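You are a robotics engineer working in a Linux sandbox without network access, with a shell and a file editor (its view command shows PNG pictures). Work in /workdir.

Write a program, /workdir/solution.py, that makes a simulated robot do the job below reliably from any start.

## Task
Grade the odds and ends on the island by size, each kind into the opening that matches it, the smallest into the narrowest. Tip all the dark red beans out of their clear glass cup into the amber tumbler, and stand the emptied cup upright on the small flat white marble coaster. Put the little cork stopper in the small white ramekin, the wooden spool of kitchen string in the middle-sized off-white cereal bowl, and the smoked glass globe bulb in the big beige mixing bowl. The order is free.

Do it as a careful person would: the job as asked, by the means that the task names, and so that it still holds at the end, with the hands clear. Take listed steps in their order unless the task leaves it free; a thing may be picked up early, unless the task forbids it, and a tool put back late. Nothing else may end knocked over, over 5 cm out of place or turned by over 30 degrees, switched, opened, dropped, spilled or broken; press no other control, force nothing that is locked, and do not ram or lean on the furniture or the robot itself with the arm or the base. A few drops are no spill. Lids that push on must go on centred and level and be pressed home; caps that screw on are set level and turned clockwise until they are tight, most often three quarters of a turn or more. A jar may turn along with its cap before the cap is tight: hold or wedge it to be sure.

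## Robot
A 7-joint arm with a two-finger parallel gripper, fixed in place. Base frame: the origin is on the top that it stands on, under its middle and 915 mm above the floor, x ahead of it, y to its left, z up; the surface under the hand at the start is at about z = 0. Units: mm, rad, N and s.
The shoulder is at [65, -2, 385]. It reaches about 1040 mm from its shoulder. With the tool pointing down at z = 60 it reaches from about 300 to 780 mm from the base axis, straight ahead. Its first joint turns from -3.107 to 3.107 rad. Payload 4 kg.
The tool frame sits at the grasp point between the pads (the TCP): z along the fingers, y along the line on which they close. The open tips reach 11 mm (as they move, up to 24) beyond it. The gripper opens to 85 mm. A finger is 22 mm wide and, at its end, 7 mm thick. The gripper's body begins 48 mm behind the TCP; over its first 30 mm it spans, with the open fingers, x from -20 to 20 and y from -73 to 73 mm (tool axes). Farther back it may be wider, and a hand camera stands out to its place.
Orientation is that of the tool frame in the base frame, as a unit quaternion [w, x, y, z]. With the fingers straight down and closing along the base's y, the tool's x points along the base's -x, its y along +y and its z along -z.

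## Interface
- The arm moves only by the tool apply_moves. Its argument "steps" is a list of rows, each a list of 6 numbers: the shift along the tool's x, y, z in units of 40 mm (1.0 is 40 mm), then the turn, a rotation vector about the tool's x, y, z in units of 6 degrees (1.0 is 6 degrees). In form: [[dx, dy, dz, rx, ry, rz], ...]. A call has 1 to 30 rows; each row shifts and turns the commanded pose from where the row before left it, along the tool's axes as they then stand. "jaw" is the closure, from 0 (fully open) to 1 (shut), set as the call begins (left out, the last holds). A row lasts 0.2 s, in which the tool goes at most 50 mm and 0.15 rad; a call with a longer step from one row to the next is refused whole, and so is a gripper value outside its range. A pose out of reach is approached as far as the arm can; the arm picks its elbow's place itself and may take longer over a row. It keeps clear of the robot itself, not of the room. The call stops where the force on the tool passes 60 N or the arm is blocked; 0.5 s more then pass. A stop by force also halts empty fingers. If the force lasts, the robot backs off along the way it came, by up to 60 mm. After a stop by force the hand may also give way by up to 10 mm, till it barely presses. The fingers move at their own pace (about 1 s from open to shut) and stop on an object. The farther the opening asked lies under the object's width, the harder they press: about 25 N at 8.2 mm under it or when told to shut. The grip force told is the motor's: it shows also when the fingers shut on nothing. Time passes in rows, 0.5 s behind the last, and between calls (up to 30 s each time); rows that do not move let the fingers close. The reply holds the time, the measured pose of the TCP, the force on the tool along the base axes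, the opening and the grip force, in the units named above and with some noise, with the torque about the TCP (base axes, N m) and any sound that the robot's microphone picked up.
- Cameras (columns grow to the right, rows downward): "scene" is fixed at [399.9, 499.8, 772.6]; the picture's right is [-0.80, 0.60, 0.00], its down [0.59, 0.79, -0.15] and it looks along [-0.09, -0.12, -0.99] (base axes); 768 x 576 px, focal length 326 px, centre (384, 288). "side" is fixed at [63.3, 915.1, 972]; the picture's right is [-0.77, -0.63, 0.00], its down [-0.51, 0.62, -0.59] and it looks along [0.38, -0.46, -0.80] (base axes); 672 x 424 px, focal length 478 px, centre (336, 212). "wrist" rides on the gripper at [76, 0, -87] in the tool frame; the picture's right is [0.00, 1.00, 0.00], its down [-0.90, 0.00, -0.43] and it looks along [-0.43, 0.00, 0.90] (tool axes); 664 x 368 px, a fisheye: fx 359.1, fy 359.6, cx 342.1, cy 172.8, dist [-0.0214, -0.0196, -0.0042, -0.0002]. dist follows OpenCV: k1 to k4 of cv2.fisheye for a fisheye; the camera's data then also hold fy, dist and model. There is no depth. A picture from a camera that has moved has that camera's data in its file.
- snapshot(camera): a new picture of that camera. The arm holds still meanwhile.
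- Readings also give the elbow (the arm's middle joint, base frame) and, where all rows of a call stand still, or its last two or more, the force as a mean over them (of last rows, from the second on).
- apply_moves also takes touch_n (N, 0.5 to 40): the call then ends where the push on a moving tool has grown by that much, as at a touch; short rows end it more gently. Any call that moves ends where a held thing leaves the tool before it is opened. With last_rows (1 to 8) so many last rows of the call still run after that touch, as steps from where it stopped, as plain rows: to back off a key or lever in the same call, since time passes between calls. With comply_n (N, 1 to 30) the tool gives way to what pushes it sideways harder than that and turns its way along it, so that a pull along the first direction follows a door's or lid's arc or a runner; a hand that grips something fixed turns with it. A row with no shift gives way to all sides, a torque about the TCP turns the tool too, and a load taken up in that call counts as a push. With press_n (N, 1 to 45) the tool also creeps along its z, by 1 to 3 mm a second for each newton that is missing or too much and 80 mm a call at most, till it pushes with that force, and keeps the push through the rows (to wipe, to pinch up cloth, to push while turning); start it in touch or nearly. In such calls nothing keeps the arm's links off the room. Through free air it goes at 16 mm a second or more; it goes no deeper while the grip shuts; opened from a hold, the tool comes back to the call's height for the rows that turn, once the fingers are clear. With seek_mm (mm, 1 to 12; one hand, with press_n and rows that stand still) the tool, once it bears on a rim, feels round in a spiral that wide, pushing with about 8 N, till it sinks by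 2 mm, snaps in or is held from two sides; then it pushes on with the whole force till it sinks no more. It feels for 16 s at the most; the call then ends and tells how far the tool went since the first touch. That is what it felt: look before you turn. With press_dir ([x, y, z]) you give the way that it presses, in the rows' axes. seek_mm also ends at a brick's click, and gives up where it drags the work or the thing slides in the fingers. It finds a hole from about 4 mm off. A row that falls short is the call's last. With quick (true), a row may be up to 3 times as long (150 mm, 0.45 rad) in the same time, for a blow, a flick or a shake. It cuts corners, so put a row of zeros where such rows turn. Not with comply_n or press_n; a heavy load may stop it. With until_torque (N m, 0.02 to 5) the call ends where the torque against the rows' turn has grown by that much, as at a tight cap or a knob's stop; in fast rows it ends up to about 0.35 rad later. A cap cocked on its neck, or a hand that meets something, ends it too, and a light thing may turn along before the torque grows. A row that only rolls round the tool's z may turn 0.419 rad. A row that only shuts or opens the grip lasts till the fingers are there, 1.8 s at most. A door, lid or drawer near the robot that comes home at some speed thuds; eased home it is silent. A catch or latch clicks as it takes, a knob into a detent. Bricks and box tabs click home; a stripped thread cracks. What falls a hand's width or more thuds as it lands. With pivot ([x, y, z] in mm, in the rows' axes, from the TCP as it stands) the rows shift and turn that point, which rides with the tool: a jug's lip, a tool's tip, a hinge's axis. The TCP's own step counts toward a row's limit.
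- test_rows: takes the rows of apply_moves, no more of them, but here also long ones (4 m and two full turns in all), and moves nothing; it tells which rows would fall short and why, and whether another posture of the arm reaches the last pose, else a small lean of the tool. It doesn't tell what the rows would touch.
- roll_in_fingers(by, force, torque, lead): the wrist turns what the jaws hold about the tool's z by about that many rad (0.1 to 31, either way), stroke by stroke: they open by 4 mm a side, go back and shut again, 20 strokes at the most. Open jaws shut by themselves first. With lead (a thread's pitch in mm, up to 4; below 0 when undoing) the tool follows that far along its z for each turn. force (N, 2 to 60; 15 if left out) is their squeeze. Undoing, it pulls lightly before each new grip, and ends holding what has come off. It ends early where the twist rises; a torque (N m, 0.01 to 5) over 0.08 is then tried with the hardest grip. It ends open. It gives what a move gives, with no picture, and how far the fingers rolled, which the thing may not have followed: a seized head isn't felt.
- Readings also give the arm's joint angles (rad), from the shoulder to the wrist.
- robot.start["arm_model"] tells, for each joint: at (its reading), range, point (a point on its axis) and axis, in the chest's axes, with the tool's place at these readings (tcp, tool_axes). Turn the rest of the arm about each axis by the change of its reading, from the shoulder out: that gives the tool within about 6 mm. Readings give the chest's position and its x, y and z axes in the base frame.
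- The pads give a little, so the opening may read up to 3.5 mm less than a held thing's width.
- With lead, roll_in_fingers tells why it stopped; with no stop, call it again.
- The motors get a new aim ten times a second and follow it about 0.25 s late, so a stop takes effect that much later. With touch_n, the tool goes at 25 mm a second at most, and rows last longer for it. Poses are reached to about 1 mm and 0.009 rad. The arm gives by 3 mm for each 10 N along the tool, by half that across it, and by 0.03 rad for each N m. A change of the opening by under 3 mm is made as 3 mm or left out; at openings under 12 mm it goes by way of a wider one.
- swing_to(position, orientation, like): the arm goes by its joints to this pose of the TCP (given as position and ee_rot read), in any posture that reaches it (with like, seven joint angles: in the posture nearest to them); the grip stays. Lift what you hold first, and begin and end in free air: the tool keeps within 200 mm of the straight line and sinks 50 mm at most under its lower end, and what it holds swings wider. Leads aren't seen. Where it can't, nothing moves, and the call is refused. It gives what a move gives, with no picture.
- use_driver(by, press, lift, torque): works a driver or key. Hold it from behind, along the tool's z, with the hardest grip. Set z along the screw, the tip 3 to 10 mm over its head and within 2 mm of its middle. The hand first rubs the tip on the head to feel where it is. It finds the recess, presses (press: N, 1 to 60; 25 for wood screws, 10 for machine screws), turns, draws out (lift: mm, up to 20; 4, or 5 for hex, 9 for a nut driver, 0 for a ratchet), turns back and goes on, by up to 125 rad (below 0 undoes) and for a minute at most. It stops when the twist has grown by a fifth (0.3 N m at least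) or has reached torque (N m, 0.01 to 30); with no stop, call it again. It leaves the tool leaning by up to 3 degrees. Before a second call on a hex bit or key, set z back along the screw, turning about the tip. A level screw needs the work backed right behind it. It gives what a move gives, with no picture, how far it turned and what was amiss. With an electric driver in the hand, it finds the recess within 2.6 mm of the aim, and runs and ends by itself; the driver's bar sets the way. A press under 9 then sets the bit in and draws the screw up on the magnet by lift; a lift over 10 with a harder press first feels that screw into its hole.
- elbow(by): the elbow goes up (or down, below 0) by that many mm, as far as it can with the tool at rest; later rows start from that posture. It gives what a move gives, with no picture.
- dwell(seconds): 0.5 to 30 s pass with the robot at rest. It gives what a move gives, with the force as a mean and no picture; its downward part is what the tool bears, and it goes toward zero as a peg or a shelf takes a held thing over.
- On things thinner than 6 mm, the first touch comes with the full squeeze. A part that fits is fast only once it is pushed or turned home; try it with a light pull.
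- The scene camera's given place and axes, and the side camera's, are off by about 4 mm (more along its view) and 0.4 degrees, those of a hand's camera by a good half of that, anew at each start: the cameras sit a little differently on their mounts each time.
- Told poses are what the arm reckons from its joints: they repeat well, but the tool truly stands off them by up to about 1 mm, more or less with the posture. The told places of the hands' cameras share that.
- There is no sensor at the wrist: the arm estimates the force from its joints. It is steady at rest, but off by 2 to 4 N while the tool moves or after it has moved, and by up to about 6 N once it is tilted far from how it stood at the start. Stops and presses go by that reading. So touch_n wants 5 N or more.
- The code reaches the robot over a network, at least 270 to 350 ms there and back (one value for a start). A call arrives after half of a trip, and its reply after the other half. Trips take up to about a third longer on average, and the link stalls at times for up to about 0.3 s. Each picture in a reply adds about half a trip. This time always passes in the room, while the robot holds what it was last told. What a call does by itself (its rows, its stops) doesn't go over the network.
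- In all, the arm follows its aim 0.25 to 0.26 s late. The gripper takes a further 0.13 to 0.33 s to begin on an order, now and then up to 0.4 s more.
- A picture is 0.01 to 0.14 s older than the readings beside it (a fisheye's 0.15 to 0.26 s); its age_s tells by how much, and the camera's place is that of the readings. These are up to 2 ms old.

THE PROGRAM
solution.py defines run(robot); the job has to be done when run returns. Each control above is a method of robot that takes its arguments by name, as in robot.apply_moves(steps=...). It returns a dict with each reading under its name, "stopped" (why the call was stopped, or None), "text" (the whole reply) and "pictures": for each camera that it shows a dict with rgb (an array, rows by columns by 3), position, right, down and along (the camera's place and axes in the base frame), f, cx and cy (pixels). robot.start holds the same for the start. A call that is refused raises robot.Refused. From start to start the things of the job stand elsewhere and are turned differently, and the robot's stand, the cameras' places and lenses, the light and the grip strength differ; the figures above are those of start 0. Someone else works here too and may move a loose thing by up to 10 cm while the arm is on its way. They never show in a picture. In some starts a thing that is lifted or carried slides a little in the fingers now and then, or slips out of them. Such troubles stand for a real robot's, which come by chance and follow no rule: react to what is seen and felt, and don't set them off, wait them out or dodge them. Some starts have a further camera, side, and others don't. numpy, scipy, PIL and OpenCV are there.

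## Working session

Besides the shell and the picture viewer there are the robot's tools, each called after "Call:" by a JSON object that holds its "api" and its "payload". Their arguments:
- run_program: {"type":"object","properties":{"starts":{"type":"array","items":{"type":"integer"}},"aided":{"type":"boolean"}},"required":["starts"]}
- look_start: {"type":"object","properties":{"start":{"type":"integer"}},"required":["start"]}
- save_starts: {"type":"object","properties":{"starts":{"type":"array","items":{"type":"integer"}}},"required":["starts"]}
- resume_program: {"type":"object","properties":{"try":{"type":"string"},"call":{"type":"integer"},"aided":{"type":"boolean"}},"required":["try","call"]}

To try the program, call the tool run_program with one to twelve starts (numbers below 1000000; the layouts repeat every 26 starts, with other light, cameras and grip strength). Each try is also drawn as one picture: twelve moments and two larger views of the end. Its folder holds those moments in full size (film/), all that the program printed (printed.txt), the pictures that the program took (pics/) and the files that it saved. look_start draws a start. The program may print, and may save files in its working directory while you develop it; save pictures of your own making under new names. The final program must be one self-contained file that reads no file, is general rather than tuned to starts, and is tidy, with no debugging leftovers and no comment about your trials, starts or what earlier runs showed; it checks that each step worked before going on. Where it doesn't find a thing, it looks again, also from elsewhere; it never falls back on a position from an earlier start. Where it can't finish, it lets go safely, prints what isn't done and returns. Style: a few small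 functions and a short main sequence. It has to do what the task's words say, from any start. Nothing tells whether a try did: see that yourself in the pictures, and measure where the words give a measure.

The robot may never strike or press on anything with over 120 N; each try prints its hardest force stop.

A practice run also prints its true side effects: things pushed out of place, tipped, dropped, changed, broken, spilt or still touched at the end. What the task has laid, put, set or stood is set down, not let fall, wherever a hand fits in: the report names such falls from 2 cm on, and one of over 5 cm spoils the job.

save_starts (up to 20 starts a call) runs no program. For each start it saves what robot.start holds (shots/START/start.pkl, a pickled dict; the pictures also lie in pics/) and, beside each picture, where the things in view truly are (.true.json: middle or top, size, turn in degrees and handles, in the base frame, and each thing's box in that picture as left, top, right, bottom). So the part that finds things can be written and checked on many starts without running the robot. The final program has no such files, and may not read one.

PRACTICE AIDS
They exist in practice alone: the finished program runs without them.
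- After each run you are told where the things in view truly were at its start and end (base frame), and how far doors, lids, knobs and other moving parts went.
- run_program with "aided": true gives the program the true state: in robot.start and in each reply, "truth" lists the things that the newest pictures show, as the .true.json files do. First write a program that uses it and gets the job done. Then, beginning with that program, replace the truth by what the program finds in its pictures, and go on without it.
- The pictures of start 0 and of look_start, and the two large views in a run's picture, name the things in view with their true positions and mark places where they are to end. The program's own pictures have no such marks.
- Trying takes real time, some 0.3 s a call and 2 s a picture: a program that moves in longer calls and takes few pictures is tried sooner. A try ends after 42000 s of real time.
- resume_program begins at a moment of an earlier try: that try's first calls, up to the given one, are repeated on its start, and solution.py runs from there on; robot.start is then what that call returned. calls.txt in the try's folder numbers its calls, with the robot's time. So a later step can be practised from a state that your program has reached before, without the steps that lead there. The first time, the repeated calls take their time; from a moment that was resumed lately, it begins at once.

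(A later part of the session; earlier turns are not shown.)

Call:
{"api": "run_program", "payload": {"starts": [1014,1015,1016,1017,1018,1019,1020,1021,1022,1023,1024,1025]}}

```text
start 1014: the program ran to its end; ended at 312 s after 124 calls; force stops 0; side effects: none; picture: runs/037_start1014/film.png
truly, at the start (base frame, mm): bean cup middle [564.0, 460.0, 50.0], turned 105.0 degrees; amber tumbler middle [653.0, 524.0, 50.0], turned 32.0 degrees; marble coaster middle [736.0, 665.0, 4.0], turned 172.0 degrees; cork stopper middle [692.0, 386.0, 17.0], turned 163.0 degrees; ramekin middle [642.0, 239.0, 20.0], turned -39.0 degrees; kitchen string spool middle [521.0, 313.0, 30.0], turned 18.0 degrees; cereal bowl middle [483.0, 61.0, 30.0], turned 140.0 degrees; smoked globe bulb middle [262.0, 648.0, 44.0], turned -32.0 degrees; mixing bowl middle [326.0, 229.0, 45.0], turned -117.0 degrees
truly, at the end (base frame, mm): bean cup middle [737.0, 666.0, 58.0], turned 124.0 degrees; amber tumbler middle [653.0, 524.0, 50.0], turned 32.0 degrees; marble coaster middle [736.0, 665.0, 4.0], turned 172.0 degrees; cork stopper middle [642.0, 239.0, 24.0], turned 164.0 degrees; ramekin middle [642.0, 239.0, 20.0], turned -39.0 degrees; kitchen string spool middle [483.0, 61.0, 37.0], turned -9.0 degrees; cereal bowl middle [483.0, 61.0, 30.0], turned 140.0 degrees; smoked globe bulb middle [344.0, 232.0, 53.0], turned 30.0 degrees; mixing bowl middle [326.0, 229.0, 45.0], turned -117.0 degrees
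truly, parts that move: baking cabinet right drawer slides from 0 (shut) to 460 (open) mm: 0 at the start, 0 to 0 on the way, 0 at the end

start 1015: the program ran to its end; ended at 317 s after 123 calls; force stops 0; side effects: none; picture: runs/037_start1015/film.png
truly, at the start (base frame, mm): bean cup middle [769.0, 582.0, 50.0], turned 96.0 degrees; amber tumbler middle [770.0, 396.0, 50.0], turned 23.0 degrees; marble coaster middle [592.0, 457.0, 4.0], turned 174.0 degrees; cork stopper middle [704.0, 182.0, 17.0], turned -29.0 degrees; ramekin middle [641.0, 83.0, 20.0], turned -154.0 degrees; kitchen string spool middle [542.0, 652.0, 30.0], turned -137.0 degrees; cereal bowl middle [492.0, -51.0, 30.0], turned 160.0 degrees; smoked globe bulb middle [395.0, 580.0, 44.0], turned -41.0 degrees; mixing bowl middle [385.0, 233.0, 45.0], turned -51.0 degrees
truly, at the end (base frame, mm): bean cup middle [593.0, 459.0, 58.0], turned 56.0 degrees; amber tumbler middle [770.0, 396.0, 50.0], turned 23.0 degrees; marble coaster middle [592.0, 457.0, 4.0], turned 174.0 degrees; cork stopper middle [641.0, 84.0, 24.0], turned -56.0 degrees; ramekin middle [641.0, 83.0, 20.0], turned -154.0 degrees; kitchen string spool middle [491.0, -52.0, 37.0], turned -149.0 degrees; cereal bowl middle [492.0, -51.0, 30.0], turned 160.0 degrees; smoked globe bulb middle [398.0, 217.0, 53.0], turned -20.0 degrees; mixing bowl middle [385.0, 233.0, 45.0], turned -51.0 degrees; slotted wooden block middle [163.0, 315.0, 85.0], turned -51.0 degrees; gold trim strip middle [257.0, 800.0, 6.0], turned -71.0 degrees
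truly, parts that move: baking cabinet right drawer slides from 0 (shut) to 460 (open) mm: 0 at the start, 0 to 0 on the way, 0 at the end

start 1016: the program ran to its end; ended at 379 s after 155 calls; force stops 0; side effects: none; picture: runs/037_start1016/film.png
truly, at the start (base frame, mm): bean cup middle [648.0, 478.0, 50.0], turned -51.0 degrees; amber tumbler middle [823.0, 192.0, 50.0], turned 96.0 degrees; marble coaster middle [724.0, 102.0, 4.0], turned -47.0 degrees; cork stopper middle [399.0, 378.0, 17.0], turned 10.0 degrees; ramekin middle [589.0, 199.0, 20.0], turned -74.0 degrees; kitchen string spool middle [508.0, 294.0, 30.0], turned -103.0 degrees; cereal bowl middle [501.0, 27.0, 30.0], turned 13.0 degrees; smoked globe bulb middle [360.0, 567.0, 44.0], turned -42.0 degrees; mixing bowl middle [343.0, 220.0, 45.0], turned -52.0 degrees
truly, at the end (base frame, mm): bean cup middle [726.0, 101.0, 58.0], turned -51.0 degrees; amber tumbler middle [823.0, 192.0, 50.0], turned 96.0 degrees; marble coaster middle [724.0, 102.0, 4.0], turned -47.0 degrees; cork stopper middle [589.0, 198.0, 24.0], turned -17.0 degrees; ramekin middle [589.0, 199.0, 20.0], turned -74.0 degrees; kitchen string spool middle [501.0, 25.0, 37.0], turned -154.0 degrees; cereal bowl middle [501.0, 27.0, 30.0], turned 13.0 degrees; smoked globe bulb middle [366.0, 223.0, 53.0], turned 26.0 degrees; mixing bowl middle [343.0, 220.0, 45.0], turned -52.0 degrees
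spool: the spool is not where it was

start 1017: the program ran to its end; ended at 331 s after 123 calls; force stops 0; side effects: none; picture: runs/037_start1017/film.png
truly, at the start (base frame, mm): bean cup middle [604.0, 269.0, 50.0], turned -120.0 degrees; amber tumbler middle [672.0, 173.0, 50.0], turned 11.0 degrees; marble coaster middle [627.0, 553.0, 4.0], turned -14.0 degrees; cork stopper middle [438.0, 566.0, 17.0], turned 156.0 degrees; ramekin middle [585.0, 101.0, 20.0], turned 145.0 degrees; kitchen string spool middle [502.0, 622.0, 30.0], turned -24.0 degrees; cereal bowl middle [416.0, -40.0, 30.0], turned -70.0 degrees; smoked globe bulb middle [276.0, 604.0, 44.0], turned -36.0 degrees; mixing bowl middle [294.0, 257.0, 45.0], turned -46.0 degrees
truly, at the end (base frame, mm): bean cup middle [632.0, 551.0, 58.0], turned -87.0 degrees; amber tumbler middle [672.0, 173.0, 50.0], turned 11.0 degrees; marble coaster middle [627.0, 553.0, 4.0], turned -14.0 degrees; cork stopper middle [584.0, 100.0, 24.0], turned 110.0 degrees; ramekin middle [585.0, 101.0, 20.0], turned 145.0 degrees; kitchen string spool middle [414.0, -39.0, 37.0], turned -171.0 degrees; cereal bowl middle [416.0, -40.0, 30.0], turned -70.0 degrees; smoked globe bulb middle [311.0, 261.0, 51.0], turned 47.0 degrees; mixing bowl middle [294.0, 257.0, 45.0], turned -46.0 degrees
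truly, parts that move: baking cabinet right drawer slides from 0 (shut) to 460 (open) mm: 0 at the start, 0 to 0 on the way, 0 at the end

start 1018: the program ran to its end; ended at 393 s after 158 calls; force stops 0; side effects: none; picture: runs/037_start1018/film.png
truly, at the start (base frame, mm): bean cup middle [631.0, 656.0, 50.0], turned 72.0 degrees; amber tumbler middle [555.0, 390.0, 50.0], turned 144.0 degrees; marble coaster middle [821.0, 391.0, 4.0], turned 17.0 degrees; cork stopper middle [584.0, 321.0, 17.0], turned -177.0 degrees; ramekin middle [768.0, 210.0, 20.0], turned 82.0 degrees; kitchen string spool middle [532.0, 482.0, 30.0], turned -133.0 degrees; cereal bowl middle [505.0, -4.0, 30.0], turned 16.0 degrees; smoked globe bulb middle [366.0, 632.0, 44.0], turned -38.0 degrees; mixing bowl middle [321.0, 216.0, 45.0], turned -137.0 degrees; slotted wooden block middle [146.0, 356.0, 85.0], turned -48.0 degrees
truly, at the end (base frame, mm): bean cup middle [828.0, 396.0, 58.0], turned 60.0 degrees; amber tumbler middle [555.0, 390.0, 50.0], turned 144.0 degrees; marble coaster middle [821.0, 391.0, 4.0], turned 17.0 degrees; cork stopper middle [768.0, 210.0, 24.0], turned 130.0 degrees; ramekin middle [768.0, 210.0, 20.0], turned 82.0 degrees; kitchen string spool middle [505.0, -4.0, 37.0], turned 160.0 degrees; cereal bowl middle [505.0, -4.0, 30.0], turned 16.0 degrees; smoked globe bulb middle [315.0, 209.0, 51.0], turned -61.0 degrees; mixing bowl middle [321.0, 216.0, 45.0], turned -137.0 degrees
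truly, parts that move: baking cabinet right drawer slides from 0 (shut) to 460 (open) mm: 0 at the start, 0 to 0 on the way, 0 at the end
spool: the amber tumbler is not where it was

start 1019: the program ran to its end; ended at 396 s after 155 calls; force stops 0; side effects: none; picture: runs/037_start1019/film.png
truly, at the start (base frame, mm): bean cup middle [746.0, 570.0, 50.0], turned -138.0 degrees; amber tumbler middle [494.0, 150.0, 50.0], turned -143.0 degrees; marble coaster middle [748.0, 431.0, 4.0], turned 36.0 degrees; cork stopper middle [513.0, 295.0, 17.0], turned -32.0 degrees; ramekin middle [595.0, 93.0, 20.0], turned 153.0 degrees; kitchen string spool middle [542.0, 430.0, 30.0], turned 176.0 degrees; cereal bowl middle [392.0, 9.0, 30.0], turned -148.0 degrees; smoked globe bulb middle [339.0, 623.0, 44.0], turned -40.0 degrees; mixing bowl middle [336.0, 276.0, 45.0], turned -50.0 degrees; slotted wooden block middle [112.0, 354.0, 85.0], turned -50.0 degrees
truly, at the end (base frame, mm): bean cup middle [748.0, 432.0, 58.0], turned -139.0 degrees; amber tumbler middle [494.0, 150.0, 50.0], turned -143.0 degrees; marble coaster middle [748.0, 431.0, 4.0], turned 36.0 degrees; cork stopper middle [594.0, 93.0, 24.0], turned -54.0 degrees; ramekin middle [595.0, 93.0, 20.0], turned 153.0 degrees; kitchen string spool middle [391.0, 9.0, 37.0], turned 137.0 degrees; cereal bowl middle [392.0, 9.0, 30.0], turned -148.0 degrees; smoked globe bulb middle [353.0, 279.0, 51.0], turned 47.0 degrees; mixing bowl middle [336.0, 276.0, 45.0], turned -50.0 degrees
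truly, parts that move: baking cabinet right drawer slides from 0 (shut) to 460 (open) mm: 0 at the start, 0 to 0 on the way, 0 at the end
spool: the spool is not where it was

start 1020: the program ran to its end; ended at 483 s after 181 calls; force stops 0; side effects: none; picture: runs/037_start1020/film.png
truly, at the start (base frame, mm): bean cup middle [928.0, -113.0, 50.0], turned -176.0 degrees; amber tumbler middle [459.0, -487.0, 50.0], turned 73.0 degrees; marble coaster middle [717.0, -423.0, 4.0], turned -159.0 degrees; cork stopper middle [654.0, -287.0, 17.0], turned -103.0 degrees; ramekin middle [534.0, -362.0, 20.0], turned -160.0 degrees; kitchen string spool middle [759.0, 29.0, 30.0], turned -113.0 degrees; cereal bowl middle [284.0, -470.0, 30.0], turned 119.0 degrees; smoked globe bulb middle [589.0, 121.0, 44.0], turned -77.0 degrees; mixing bowl middle [288.0, -185.0, 45.0], turned 178.0 degrees
truly, at the end (base frame, mm): bean cup middle [718.0, -423.0, 58.0], turned 138.0 degrees; amber tumbler middle [459.0, -487.0, 50.0], turned 73.0 degrees; marble coaster middle [717.0, -423.0, 4.0], turned -159.0 degrees; cork stopper middle [535.0, -363.0, 24.0], turned -115.0 degrees; ramekin middle [534.0, -362.0, 20.0], turned -160.0 degrees; kitchen string spool middle [283.0, -471.0, 37.0], turned -179.0 degrees; cereal bowl middle [284.0, -470.0, 30.0], turned 119.0 degrees; smoked globe bulb middle [279.0, -176.0, 51.0], turned -170.0 degrees; mixing bowl middle [288.0, -185.0, 45.0], turned 178.0 degrees
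truly, parts that move: baking cabinet right drawer slides from 0 (shut) to 460 (open) mm: 0 at the start, 0 to 0 on the way, 0 at the end
spool: the amber tumbler is not where it was
bean cup: the coaster is not where it was
bean cup: there are still beans in the cup

start 1021: the program ran to its end; ended at 322 s after 123 calls; force stops 0; side effects: none; picture: runs/037_start1021/film.png
truly, at the start (base frame, mm): bean cup middle [885.0, -100.0, 50.0], turned -180.0 degrees; amber tumbler middle [582.0, -336.0, 50.0], turned 84.0 degrees; marble coaster middle [793.0, -265.0, 4.0], turned 106.0 degrees; cork stopper middle [653.0, -209.0, 17.0], turned -79.0 degrees; ramekin middle [556.0, -465.0, 20.0], turned 140.0 degrees; kitchen string spool middle [820.0, 59.0, 30.0], turned 5.0 degrees; cereal bowl middle [381.0, -427.0, 30.0], turned 161.0 degrees; smoked globe bulb middle [630.0, 133.0, 44.0], turned -76.0 degrees; mixing bowl middle [337.0, -190.0, 45.0], turned -92.0 degrees
truly, at the end (base frame, mm): bean cup middle [798.0, -266.0, 58.0], turned 172.0 degrees; amber tumbler middle [582.0, -336.0, 50.0], turned 84.0 degrees; marble coaster middle [793.0, -265.0, 4.0], turned 106.0 degrees; cork stopper middle [556.0, -464.0, 24.0], turned -103.0 degrees; ramekin middle [556.0, -465.0, 20.0], turned 140.0 degrees; kitchen string spool middle [380.0, -428.0, 37.0], turned -45.0 degrees; cereal bowl middle [381.0, -427.0, 30.0], turned 161.0 degrees; smoked globe bulb middle [327.0, -183.0, 51.0], turned -137.0 degrees; mixing bowl middle [337.0, -190.0, 45.0], turned -92.0 degrees
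truly, parts that move: baking cabinet right drawer slides from 0 (shut) to 460 (open) mm: 0 at the start, 0 to 0 on the way, 0 at the end

start 1022: the program ran to its end; ended at 307 s after 122 calls; force stops 0; side effects: none; picture: runs/037_start1022/film.png
truly, at the start (base frame, mm): bean cup middle [831.0, 56.0, 50.0], turned -125.0 degrees; amber tumbler middle [534.0, -172.0, 50.0], turned 145.0 degrees; marble coaster middle [863.0, -296.0, 4.0], turned 111.0 degrees; cork stopper middle [740.0, -303.0, 17.0], turned 129.0 degrees; ramekin middle [607.0, -441.0, 20.0], turned 4.0 degrees; kitchen string spool middle [524.0, 7.0, 30.0], turned -85.0 degrees; cereal bowl middle [440.0, -414.0, 30.0], turned -60.0 degrees; smoked globe bulb middle [580.0, 152.0, 44.0], turned -79.0 degrees; mixing bowl middle [309.0, -181.0, 45.0], turned -169.0 degrees; slotted wooden block middle [233.0, 89.0, 85.0], turned -89.0 degrees
truly, at the end (base frame, mm): bean cup middle [863.0, -295.0, 58.0], turned -150.0 degrees; amber tumbler middle [534.0, -172.0, 50.0], turned 145.0 degrees; marble coaster middle [863.0, -296.0, 4.0], turned 111.0 degrees; cork stopper middle [606.0, -438.0, 24.0], turned 114.0 degrees; ramekin middle [607.0, -441.0, 20.0], turned 4.0 degrees; kitchen string spool middle [439.0, -414.0, 37.0], turned -133.0 degrees; cereal bowl middle [440.0, -414.0, 30.0], turned -60.0 degrees; smoked globe bulb middle [299.0, -173.0, 51.0], turned -154.0 degrees; mixing bowl middle [309.0, -181.0, 45.0], turned -169.0 degrees

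start 1023: the program ran to its end; ended at 401 s after 159 calls; force stops 0; side effects: none; picture: runs/037_start1023/film.png
truly, at the start (base frame, mm): bean cup middle [424.0, 700.0, 50.0], turned 20.0 degrees; amber tumbler middle [727.0, 373.0, 50.0], turned -76.0 degrees; marble coaster middle [784.0, 622.0, 4.0], turned -141.0 degrees; cork stopper middle [526.0, 597.0, 17.0], turned 40.0 degrees; ramekin middle [566.0, 427.0, 20.0], turned 38.0 degrees; kitchen string spool middle [173.0, 482.0, 30.0], turned 180.0 degrees; cereal bowl middle [562.0, 190.0, 30.0], turned 44.0 degrees; smoked globe bulb middle [222.0, 689.0, 44.0], turned -30.0 degrees; mixing bowl middle [277.0, 346.0, 45.0], turned -40.0 degrees
truly, at the end (base frame, mm): bean cup middle [786.0, 623.0, 58.0], turned 18.0 degrees; amber tumbler middle [727.0, 373.0, 50.0], turned -76.0 degrees; marble coaster middle [784.0, 622.0, 4.0], turned -141.0 degrees; cork stopper middle [565.0, 426.0, 24.0], turned 18.0 degrees; ramekin middle [566.0, 427.0, 20.0], turned 38.0 degrees; kitchen string spool middle [565.0, 190.0, 35.0], turned 111.0 degrees; cereal bowl middle [562.0, 190.0, 30.0], turned 44.0 degrees; smoked globe bulb middle [284.0, 341.0, 51.0], turned 16.0 degrees; mixing bowl middle [277.0, 346.0, 45.0], turned -40.0 degrees
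spool: a move was cut short (stopped in row 7: the held thing left the tool; the commanded pose is now the measured one)

start 1024: the program ran to its end; ended at 312 s after 122 calls; force stops 0; side effects: none; picture: runs/037_start1024/film.png
truly, at the start (base frame, mm): bean cup middle [586.0, 463.0, 50.0], turned -7.0 degrees; amber tumbler middle [775.0, 96.0, 50.0], turned 109.0 degrees; marble coaster middle [799.0, 369.0, 4.0], turned 32.0 degrees; cork stopper middle [580.0, 162.0, 17.0], turned -135.0 degrees; ramekin middle [627.0, 31.0, 20.0], turned -22.0 degrees; kitchen string spool middle [611.0, 296.0, 30.0], turned 4.0 degrees; cereal bowl middle [533.0, -97.0, 30.0], turned -56.0 degrees; smoked globe bulb middle [394.0, 540.0, 44.0], turned -39.0 degrees; mixing bowl middle [396.0, 192.0, 45.0], turned -49.0 degrees; slotted wooden block middle [170.0, 267.0, 85.0], turned -49.0 degrees
truly, at the end (base frame, mm): bean cup middle [802.0, 368.0, 58.0], turned -3.0 degrees; amber tumbler middle [775.0, 96.0, 50.0], turned 109.0 degrees; marble coaster middle [799.0, 369.0, 4.0], turned 32.0 degrees; cork stopper middle [626.0, 30.0, 24.0], turned -158.0 degrees; ramekin middle [627.0, 31.0, 20.0], turned -22.0 degrees; kitchen string spool middle [533.0, -98.0, 37.0], turned -35.0 degrees; cereal bowl middle [533.0, -97.0, 30.0], turned -56.0 degrees; smoked globe bulb middle [419.0, 190.0, 53.0], turned 14.0 degrees; mixing bowl middle [396.0, 192.0, 45.0], turned -49.0 degrees
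truly, parts that move: baking cabinet right drawer slides from 0 (shut) to 460 (open) mm: 0 at the start, 0 to 0 on the way, 0 at the end

start 1025: the program ran to its end; ended at 540 s after 226 calls; force stops 0; side effects: none; picture: runs/037_start1025/film.png
truly, at the start (base frame, mm): bean cup middle [660.0, 111.0, 50.0], turned 95.0 degrees; amber tumbler middle [630.0, -168.0, 50.0], turned 79.0 degrees; marble coaster middle [863.0, -251.0, 4.0], turned -70.0 degrees; cork stopper middle [523.0, -101.0, 17.0], turned 8.0 degrees; ramekin middle [496.0, -326.0, 20.0], turned 50.0 degrees; kitchen string spool middle [686.0, -55.0, 30.0], turned -160.0 degrees; cereal bowl middle [317.0, -324.0, 30.0], turned -174.0 degrees; smoked globe bulb middle [585.0, 237.0, 44.0], turned -76.0 degrees; mixing bowl middle [377.0, -41.0, 45.0], turned -86.0 degrees
truly, at the end (base frame, mm): bean cup middle [867.0, -250.0, 58.0], turned 43.0 degrees; amber tumbler middle [630.0, -168.0, 50.0], turned 79.0 degrees; marble coaster middle [863.0, -251.0, 4.0], turned -70.0 degrees; cork stopper middle [496.0, -326.0, 24.0], turned -27.0 degrees; ramekin middle [496.0, -326.0, 20.0], turned 50.0 degrees; kitchen string spool middle [316.0, -326.0, 35.0], turned -142.0 degrees; cereal bowl middle [317.0, -324.0, 30.0], turned -174.0 degrees; smoked globe bulb middle [375.0, -55.0, 51.0], turned -3.0 degrees; mixing bowl middle [377.0, -41.0, 45.0], turned -86.0 degrees
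truly, parts that move: baking cabinet right drawer slides from 0 (shut) to 460 (open) mm: 0 at the start, 0 to 0 on the way, 0 at the end
spool: the spool is not where it was
spool: the amber tumbler is not where it was
spool: a move was cut short (stopped in row 6: the held thing left the tool; the commanded pose is now the measured one)
```

```bash
cd /workdir && ls runs | tail -15 && ls runs/037_start1020 runs/037_start1020/film && cat mont.py && diff core.py solution.py && echo same; wc -l solution.py
```

```text
035_start179
036_start169
036_start172
037_start1014
037_start1015
037_start1016
037_start1017
037_start1018
037_start1019
037_start1020
037_start1021
037_start1022
037_start1023
037_start1024
037_start1025
runs/037_start1020:
calls.txt
film
film.png
pics
printed.txt
solution.py

runs/037_start1020/film:
00_0s.png
01_24s.png
02_43s.png
03_79s.png
04_106s.png
05_140s.png
06_171s.png
07_217s.png
08_277s.png
09_334s.png
10_400s.png
11_483s.png
import pickle, numpy as np, cv2, sys
def mont(ims, cols, w):
    out=[]
    for im in ims:
        h=int(im.shape[0]*w/im.shape[1]); out.append(cv2.resize(im,(w,h),interpolation=cv2.INTER_AREA if w<im.shape[1] else cv2.INTER_CUBIC))
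    H=max(o.shape[0] for o in out)
    out=[np.pad(o,((0,H-o.shape[0]),(0,0),(0,0))) for o in out]
    while len(out)%cols: out.append(np.zeros_like(out[0]))
    return np.vstack([np.hstack(out[i:i+cols]) for i in range(0,len(out),cols)])
if __name__=='__main__':
    cam=sys.argv[1]; ims=[]
    for s in sys.argv[3:]:
        d=pickle.load(open(f'shots/{s}/start.pkl','rb'))
        im=d['pictures'][cam]['rgb'][...,::-1].copy()
        cv2.putText(im,s,(5,25),0,1,(0,0,255),2); ims.append(im)
    cv2.imwrite(sys.argv[2],mont(ims,3,640))
same
1243 solution.py
```

```bash
cd /workdir && sed -n 1,420p solution.py
```

```text
"""Grade the bulb, the spool and the cork into their bowls, and tip the beans into the tumbler.

Things are found by their rims and colours in pictures from several sides, and found once more from
close by before the hand gets to them. Each move is first tried on a model of the arm. A step that
does not work out raises Setback; the hand then draws clear, looks anew and tries again.
"""

import contextlib
import copy
import functools
import itertools
from collections import namedtuple

import cv2
import numpy as np
from scipy.optimize import least_squares
from scipy.spatial.transform import Rotation

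deg = np.radians
UP = np.array([0.0, 0.0, 1.0])

CUP, TUMBLER, COASTER = "bean cup", "amber tumbler", "coaster"
CORK, SPOOL, BULB = "cork", "spool", "bulb"
RAMEKIN, CEREAL, MIXING = "ramekin", "cereal bowl", "mixing bowl"
PLACE_FOR = {BULB: MIXING, SPOOL: CEREAL, CORK: RAMEKIN, CUP: COASTER}

# The radius and height (mm) of each thing's top edge, the height at which its colour shows best,
# its lightness, yellowness and redness against the marble, and the least score that counts as seen.
Kind = namedtuple("Kind", "name radius height level colour least")
BEANS = ((-9, -0.4), (-0.3, 0.2), (0.06, 9))
KINDS = {kind.name: kind for kind in (
    Kind(CUP, 38.5, 100, 40, BEANS, 0.15),
    Kind(TUMBLER, 31, 100, 100, ((-0.9, -0.1), (0.14, 0.9), (0.04, 0.5)), 0.26),
    Kind(SPOOL, 29.5, 60, 60, ((-0.35, 0.15), (0.14, 0.4), (0.025, 0.11)), 0.38),
    Kind(MIXING, 108.5, 90, 60, ((-0.3, 0.25), (-0.03, 0.1), (-0.02, 0.035)), 0.28),
    Kind(CEREAL, 71.5, 60, 60, ((-0.2, 0.4), (-0.2, -0.02), (-0.03, 0.03)), 0.35),
    Kind(RAMEKIN, 44.5, 40, 40, ((-0.25, 0.4), (-0.2, -0.025), (-0.03, 0.03)), 0.38),
    Kind(COASTER, 48, 8, 8, ((0.02, 0.6), (-0.25, -0.04), (-0.06, 0.04)), 0.38),
    Kind(BULB, 44, 42, 42, ((-9, -0.2), (-0.05, 0.3), (-0.15, -0.015)), 0.14),
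    Kind(CORK, 11.5, 34, 34, ((-0.5, 0.1), (0.08, 0.32), (0.055, 0.18)), 0.3),
)}
EMPTY_CUP = KINDS[CUP]._replace(colour=((-9, 9),) * 3, least=0.3)
WOOD = ((-0.5, 0.2), (0.07, 0.4), (0.0, 0.12))
DARK = ((-9, -0.3), (-9, 0.0), (-9, 9))
STRING = ((0.0, 0.7), (-0.25, -0.015), (-0.04, 0.035))
FLANGE = ((-0.6, 0.3), (0.07, 0.45), (0.015, 0.15))

# A thing on its side: the height at which it is judged, the least score that counts as seen, and patches
# that have a colour or lack it, each with its middle and its half size along and across the thing's axis.
Lying = namedtuple("Lying", "level least patches")
LYING = {
    SPOOL: Lying(51, 0.11, [((0, 0), (22, 21), STRING, True),
                            *(((along, 0), (2.5, 20), FLANGE, True) for along in (-30, 30)),
                            *(((along, 0), (2.5, 20), STRING, False) for along in (-30, 30))]),
    CORK: Lying(14, 0.37, [((0, 0), (17, 11), KINDS[CORK].colour, True),
                           *(((0, across), (15, 4), KINDS[CORK].colour, False) for across in (-20, 20)),
                           *(((along, 0), (4, 9), KINDS[CORK].colour, False) for along in (-30, 30))]),
}
HOLLOW = {RAMEKIN: 36, CEREAL: 58, MIXING: 92}
FLOOR = {RAMEKIN: 6, CEREAL: 7, MIXING: 8, COASTER: 8}
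BULB_TILT = deg(19)
BULB_NECK = ((-96, 12), (-75, 12), (-68, 12.5), (-60, 15), (-52, 20))

# Openings (mm): to come at a thing, the least and the most that mean it is held, and to let go of it.
Jaws = namedtuple("Jaws", "wide least most release")
JAWS = {BULB: Jaws(85, 18, 88, 85), SPOOL: Jaws(85, 48, 66, 74), CORK: Jaws(52, 12, 40, 36), CUP: Jaws(85, 64, 81, 85)}

FOREARM = (50, 52, 55, 65, 80, 100)  # radii of the balls kept clear from the wrist to the elbow
SHOULDER_LIMIT = 30.0  # N m of the arm's own weight up to which it lifts the full cup with ease
MOST_SLIDE = 18  # mm that the cup may have slid in the fingers when it is tipped
TRIES = 5


class Setback(Exception):
    """A step did not work out; the text says why."""


# ---------------------------------------------------------------- geometry

def turn(axis, angle):
    """Rotation matrices about one axis, for one angle or an array of them."""
    angle = np.asarray(angle, float)
    vectors = angle.reshape(-1, 1) * np.asarray(axis, float)
    return Rotation.from_rotvec(vectors).as_matrix().reshape(angle.shape + (3, 3))


def yaw(angle):
    return turn((0, 0, 1), angle)


def nod(angle):
    return turn((0, 1, 0), angle)


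def roll(angle):
    return turn((1, 0, 0), angle)


def spin(axes):
    """Rotation vectors of rotation matrices."""
    return Rotation.from_matrix(axes.reshape(-1, 3, 3)).as_rotvec().reshape(axes.shape[:-1])


def heading(angle):
    return np.stack([np.cos(angle), np.sin(angle), 0 * angle], -1)


def azimuth(vector):
    return np.arctan2(vector[1], vector[0])


def aim(bearing, pitch):
    """Tool axes with the fingers along a bearing, dipped by pitch, and the camera on top."""
    return yaw(bearing) @ nod(np.pi / 2 + np.asarray(pitch)) @ yaw(np.pi)


def frame(place=(0, 0, 0), axes=np.eye(3)):
    pose = np.zeros(np.broadcast_shapes(np.shape(place)[:-1], axes.shape[:-2]) + (4, 4))
    pose[..., :3, :3], pose[..., :3, 3], pose[..., 3, 3] = axes, place, 1
    return pose


def raised(pose, by):
    return frame(pose[..., :3, 3] + by * UP, pose[..., :3, :3])


def backed(pose, by):
    return pose @ frame((0, 0, -by))


def carried(pose, points):
    return points @ np.swapaxes(pose[..., :3, :3], -1, -2) + pose[..., None, :3, 3]


def subdivided(poses, step, twist):
    """Poses along straight lines through the given ones, at most a step and a twist apart."""
    stations = [poses[0]]
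    for here, goal in zip(poses, poses[1:]):
        shift, rotation = (goal - here)[:3, 3], spin(here[:3, :3].T @ goal[:3, :3])
        count = int(np.ceil(max(np.linalg.norm(shift) / step, np.linalg.norm(rotation) / twist, 1e-6)))
        shares = np.arange(1, count + 1) / count
        stations.extend(frame(here[:3, 3] + np.outer(shares, shift), here[:3, :3] @ turn(rotation, shares)))
    return np.array(stations)


def grid(centre, half, step):
    line = step * np.arange(-np.ceil(half / step), np.ceil(half / step) + 1)
    return np.stack([*np.meshgrid(centre[0] + line, centre[1] + line), np.zeros((len(line),) * 2)], -1)


def apart(a, b):
    """Level distance between places."""
    return np.linalg.norm(a[..., :2] - b[..., :2], axis=-1)


def unit(vectors):
    return vectors / np.linalg.norm(vectors, axis=-1, keepdims=True)


def beyond(shift, slack):
    """The part of a shift that is more than the slack."""
    return shift * max(1 - slack / (np.linalg.norm(shift) + 1e-9), 0)


# ---------------------------------------------------------------- the arm

def tip_reach(opening):
    return 24 - 13 * (opening / 85) ** 3


def hand_balls(opening):
    """Balls (x, y, z, radius in the tool frame) that cover the hand and the wrist."""
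    half, tip = opening / 2, tip_reach(opening)
    side = [(x, half + 3, z, 5) for x in (-7, 7) for z in (tip - 4, tip - 16, tip - 28)]
    side += [(0, half + 10, tip - 45, 14), (0, 0.45 * half + 42, -55, 14), (0, 55, -80, 16),
             (0, 0.4 * half + 14, -60, 19), (55, 28, -160, 22), (-43, 9, -93, 12), (-43, 9, -114, 12)]
    middle = [(0, 0, -105, 38), (80, 0, -94, 23), (55, 0, -160, 22), (0, 0, -285, 48), (0, 0, -315, 52)]
    middle += [(0, 0, z, 41) for z in range(-135, -260, -30)]
    return np.array(side + [(x, -y, z, r) for x, y, z, r in side] + middle, float)


def gaps(points, radii, tubes):
    """The least distance from balls to upright tubes (x, y, inner radius, outer radius, top)."""
    least = np.full(points.shape[:-2], 1000.0)
    low, high = points.reshape(-1, 3).min(0) - 150, points.reshape(-1, 3).max(0) + 150
    for x, y, inner, outer, top in tubes:
        if low[0] < x < high[0] and low[1] < y < high[1]:
            out = np.hypot(points[..., 0] - x, points[..., 1] - y)
            across, above = np.maximum(out - outer, inner - out if inner else -outer), points[..., 2] - top
            away = np.hypot(np.maximum(across, 0), np.maximum(above, 0)) + np.minimum(np.maximum(across, above), 0)
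            least = np.minimum(least, (away - radii).min(-1))
    return least


class Arm:
    """The robot's moves, with a model of its joints to try a move out before making it."""

    def __init__(self, robot):
        self.robot, self.state = robot, robot.start
        model = robot.start["arm_model"]
        points = np.array(model["point"])
        self.shoulder = np.array([*points[0][:2], points[1][2]]) + robot.start["chest position"]
        self.foot = self.shoulder * (1, 1, 0)
        self.upper = np.linalg.norm(points[3] - points[1])
        self.fore = np.linalg.norm(points[5] - points[3])
        self.hand = np.linalg.norm(model["tcp"] - points[5])
        self.limits = np.array(model["range"])
        self.laden = False

    @property
    def pose(self):
        w, x, y, z = self.state["ee_rot"]
        return frame(self.state["position"], Rotation.from_quat([x, y, z, w]).as_matrix())

    @property
    def angles(self):
        return np.array(self.state["joint angles"])

    @property
    def opening(self):
        return self.state["opening"]

    def bearing(self, place):
        return azimuth(place - self.foot)

    def posture(self, pose):
        """Elbow-up joint angles for tool poses."""
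        x, y, z = np.moveaxis(pose[..., :3, 3] - self.hand * pose[..., :3, 2] - self.shoulder, -1, 0)
        cosine = (x * x + y * y + z * z - self.upper ** 2 - self.fore ** 2) / (2 * self.upper * self.fore)
        base, bend = np.arctan2(y, x), np.arccos(np.clip(cosine, -1, 0.999))
        lean = np.arctan2(np.hypot(x, y), z) - np.arctan2(np.sin(bend), self.upper / self.fore + np.cos(bend))
        wrist = np.swapaxes(yaw(base) @ nod(lean + bend), -1, -2) @ pose[..., :3, :3] @ yaw(np.pi)
        sign = np.where(wrist[..., 2, 0] > 0, -1, 1)
        twist = -np.arctan2(sign * wrist[..., 1, 2], sign * wrist[..., 0, 2])
        flex = sign * np.arccos(np.clip(wrist[..., 2, 2], -1, 1))
        last = -np.arctan2(sign * wrist[..., 2, 1], -sign * wrist[..., 2, 0])
        return np.stack([base, lean, 0 * lean, bend, twist, flex, last], -1)

    def chain(self, angles):
        """The tool's pose, and each joint's place and axis."""
        lengths = (0, 0, self.upper, 0, self.fore, 0, self.hand)
        directions = np.array([UP, (0, 1, 0), -UP, (0, 1, 0), -UP, (0, 1, 0), -UP])
        place, axes, places, lines = np.zeros(angles.shape[:-1] + (3,)) + self.shoulder, np.eye(3), [], []
        for k, (length, direction) in enumerate(zip(lengths, directions)):
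            axes = axes @ turn(direction, angles[..., k])
            places.append(place)
            lines.append(axes @ direction)
            place = place + length * axes[..., 2]
        return frame(place, axes @ yaw(np.pi)), np.stack(places, -2), np.stack(lines, -2)

    def strain(self, angles):
        """By how many N m the arm's weight passes the shoulder's limit."""
        pose, places, lines = self.chain(angles)
        ends = np.stack([places[..., 3, :], places[..., 5, :], pose[..., :3, 3]], -1) - self.shoulder[:, None]
        moment = np.cross(ends @ (1.98, 1.98, 1.11), -9.81e-3 * UP)
        return np.maximum((moment * lines[..., 1, :]).sum(-1) - SHOULDER_LIMIT, 0)

    def follow(self, angles, paths):
        """The joint angles along paths (paths x steps x 4 x 4) when the joints move as little as they can."""
        trail, misses = [], []
        for goal in np.swapaxes(paths, 0, 1):
            for _ in range(4):
                pose, places, lines = self.chain(angles)
                miss = np.c_[(goal - pose)[:, :3, 3] / 300, spin(goal[:, :3, :3] @ np.swapaxes(pose[:, :3, :3], 1, 2))]
                rates = np.concatenate([np.cross(lines, pose[:, None, :3, 3] - places) / 300, lines], -1)
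                step = rates @ np.linalg.solve(np.swapaxes(rates, 1, 2) @ rates + 1e-3 * np.eye(6), miss[..., None])
                angles = angles + np.clip(step[..., 0], -0.4, 0.4)
            trail.append(angles)
            misses.append(300 * np.linalg.norm(miss, axis=1))
        return np.stack(trail, 1), np.max(misses, 0)

    def approaches(self, goals):
        """The joint angles on the way from where the arm is to each goal."""
        arcs = np.array([self.arc(goal, 0) for goal in goals])
        return self.follow(np.tile(self.angles, (len(goals), 1)), arcs)[0]

    def awkwardness(self, trail):
        """What it costs that joints near their limits, the wrist nears the column or the elbow swings low."""
        places = self.chain(trail)[1]
        slack = np.minimum(trail - self.limits[:, 0], self.limits[:, 1] - trail).min(-1)
        slack = np.minimum(slack, trail[..., 3] - 0.15)
        costs = [np.maximum(20 - 150 * slack, 6 - 15 * slack), 150 - apart(places[..., 5, :], self.foot),
                 10 * (np.abs(trail[..., 2]) - 0.8), (380 - places[..., 3, 2]) / 25]
        return np.maximum(costs, 0).max(-1).sum(0)

    def merit(self, paths, balls, obstacles, from_here=False, strain_cost=0):
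        """A score for each path: roughly the room left round the arm in mm, less what is hard on the joints."""
        lead = self.approaches(paths[:, 0]) if from_here else self.posture(paths[:, :1])
        trail, miss = self.follow(lead[:, -1], paths)
        places = self.chain(trail)[1]
        forearm = np.linspace(places[..., 5, :], places[..., 3, :], len(FOREARM), axis=-2)
        points, radii = np.concatenate([carried(paths, balls[:, :3]), forearm], -2), np.r_[balls[:, 3], FOREARM]
        above_top = (points[..., 2] - radii)[..., radii > 10].min(-1)
        room = np.minimum(gaps(points, radii, obstacles), above_top).min(-1)
        cost = self.awkwardness(trail) + 0.5 * from_here * self.awkwardness(lead) + 10 * np.maximum(miss - 2, 0)
        cost += strain_cost * self.strain(trail).max(-1) ** 2
        return np.interp(room, (-100, 4, 13, 48), (-200, 4, 13, 22)) - cost

    def drawn_in(self, poses):
        """Poses moved level toward the base, as far as it takes to reach them."""
        wrist = poses[..., :3, 3] - self.hand * poses[..., :3, 2] - self.shoulder
        farthest = np.sqrt(np.maximum((0.99 * (self.upper + self.fore)) ** 2 - wrist[..., 2] ** 2, 0))
        return frame(np.minimum(farthest / apart(wrist, 0 * UP) - 1, 0)[..., None] * wrist * (1, 1, 0)) @ poses

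    def arc(self, goal, height, count=24):
        """A way to the goal: up to a height, round the base, and down."""
        bearings = [self.bearing(pose[:3, 3]) for pose in (self.pose, goal)]
        first, last = np.linalg.inv(frame(self.foot, yaw(bearings))) @ [self.pose, goal]
        share = np.linspace(0, 1, count)
        axes = first[:3, :3] @ turn(spin(first[:3, :3].T @ last[:3, :3]), share)
        places = np.linspace(first[:3, 3], last[:3, 3], count)
        way = frame(self.foot, yaw(np.linspace(*bearings, count))) @ frame(places, axes)
        way[:, 2, 3] = np.maximum(way[:, 2, 3], height)
        way = self.drawn_in(way)
        return np.concatenate([[(way[0] + self.pose) / 2], way, [(way[-1] + goal) / 2, goal]])

    def send(self, poses, step, twist=0.12, **options):
        """Take the tool through poses, lifting the elbow whenever it swings low; what stopped it, if anything did."""
        ahead = np.reshape(poses, (-1, 4, 4))
        while len(ahead):
            stations = subdivided([self.pose, *ahead], step, twist)
            trail = self.follow(self.angles[None], stations[None, 1:31])[0][0]
            low = (np.abs(trail[:, 2]) > 0.9) & (self.chain(trail)[1][:, 3, 2] < 400)
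            count = min(max(low.argmax() + 1, 4) if low.any() else 30, len(trail))
            moves = np.linalg.inv(stations[:count]) @ stations[1:count + 1]
            rows = np.c_[moves[:, :3, 3] / 40, np.degrees(spin(moves[:, :3, :3])) / 6]
            self.state = self.robot.apply_moves(steps=rows.tolist(), **options)
            if self.state["stopped"]:
                return self.state["stopped"]
            ahead = stations[count + 1:]
            if np.linalg.norm((self.pose - stations[count])[:3, 3]) > 15:
                return "the arm fell short"
            if low.any():
                self.lift_elbow()
        return None

    def glide(self, poses, step, twist=0.12, **options):
        """Take the tool through poses, and make sure that it arrives."""
        stopped = self.send(poses, step, twist, **options)
        if stopped:
            raise Setback(f"a move was cut short ({stopped})")

    def travel(self, goal, balls, obstacles):
        """Go to the goal on the lowest arc that keeps clear."""
        heights = np.arange(100, 460, 40)
        ways = np.array([self.arc(goal, height) for height in heights])
        scores = self.merit(ways, balls, obstacles, True, 3 * self.laden)
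        if scores.max() + 1.5 * self.awkwardness(self.angles[None]) < -25:
            raise Setback("there is no clear way")
        way = ways[np.argmax(scores - 0.02 * heights)]
        kept = [self.pose, way[1]] if way[1, 2, 3] > self.pose[2, 3] + 5 else [self.pose]
        for pose in way[2:-3]:
            turned = np.linalg.norm(spin(kept[-1][:3, :3].T @ pose[:3, :3]))
            if apart(pose[:3, 3], kept[-1][:3, 3]) > 60 or turned > 0.2:
                kept.append(pose)
        kept += [way[-3], goal] if way[-3, 2, 3] > goal[2, 3] + 5 else [goal]
        self.glide(kept[1:], *(18, 0.06) if self.laden else (40, 0.12))

    def lift_elbow(self):
        if abs(self.angles[2]) > 0.45 and not (self.laden and self.strain(self.posture(self.pose)) > 0.5):
            self.state = self.robot.elbow(by=300)

    def reach(self, goal, obstacles):
        """Take the empty hand to the goal, untwisting the wrist high up if it would arrive wound up."""
        self.lift_elbow()
        like, arrival = self.posture(goal), self.approaches([goal])[0, -1]
        if np.abs(arrival[4:]).max() > 2.2 and np.abs(arrival - like).max() > 1.5:
            self.untwist(goal)
        self.travel(goal, hand_balls(85), obstacles)
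        self.lift_elbow()

    def untwist(self, goal):
        """Swing to high over the goal, into the posture that suits it."""
        high = self.drawn_in(raised(goal, max(300 - goal[2, 3], 0)))
        self.rise(300)
        self.swing(high, self.follow(self.posture(goal)[None], np.linspace(goal, high, 6)[None])[0][0, -1])

    def swing(self, pose, like):
        x, y, z, w = Rotation.from_matrix(pose[:3, :3]).as_quat().tolist()
        try:
            self.state = self.robot.swing_to(
                position=pose[:3, 3].tolist(), orientation=[w, x, y, z], like=like.tolist())
        except self.robot.Refused:
            self.state = self.robot.elbow(by=300)

    def rise(self, height, step=40):
        """Go straight up to a height; a load at full stretch is drawn in until the shoulder bears it."""
        inward = 28 * self.laden * self.strain(self.angles) * heading(self.bearing(self.pose[:3, 3]))
        if inward.any():
            self.glide([raised(self.pose, 10), frame(10 * UP - inward) @ self.pose], 3)
        if self.pose[2, 3] < height - 2:
            self.glide(self.drawn_in(raised(self.pose, height - self.pose[2, 3])), step)

    def jaws(self, opening):
        self.state = self.robot.apply_moves(steps=[[0.0] * 6], jaw=closure(opening))


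def closure(opening):
    return float(np.clip(1 - opening / 85, 0, 1))


# ---------------------------------------------------------------- pictures

class View:
    """A picture as lightness, yellowness and redness against the marble, less what some balls hide."""

    def __init__(self, picture, hiding=()):
        self.lens, self.on_hand = picture, "dist" in picture
        self.pose = frame(picture["position"], np.array([picture["right"], picture["down"], picture["along"]]).T)
        rgb = cv2.GaussianBlur(picture["rgb"].astype(np.float32), (0, 0), 0.7)
        clear = (cv2.blur(rgb, (9, 9)).max(2) > 6).astype(np.uint8)
        for ball in hiding:
            ray = ball[:3] - self.pose[:3, 3]
            if unit(ray) @ self.pose[:3, 2] > 0.3:
                size = picture["f"] * np.arcsin(min(ball[3] / np.linalg.norm(ray), 1))
                cv2.circle(clear, self.pixels(ball[:3]).astype(int).tolist(), int(size), 0, -1)
        red, green, blue = np.moveaxis(np.log(rgb + 10), -1, 0)
        tones = np.dstack([(red + green + blue) / 3, green - blue, red - 1.3 * green + 0.3 * blue])
        tones -= np.median(tones[clear > 0], 0)
        self.layers = np.dstack([tones, cv2.erode(clear, np.ones((9, 9)))]).astype(np.float32)
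```

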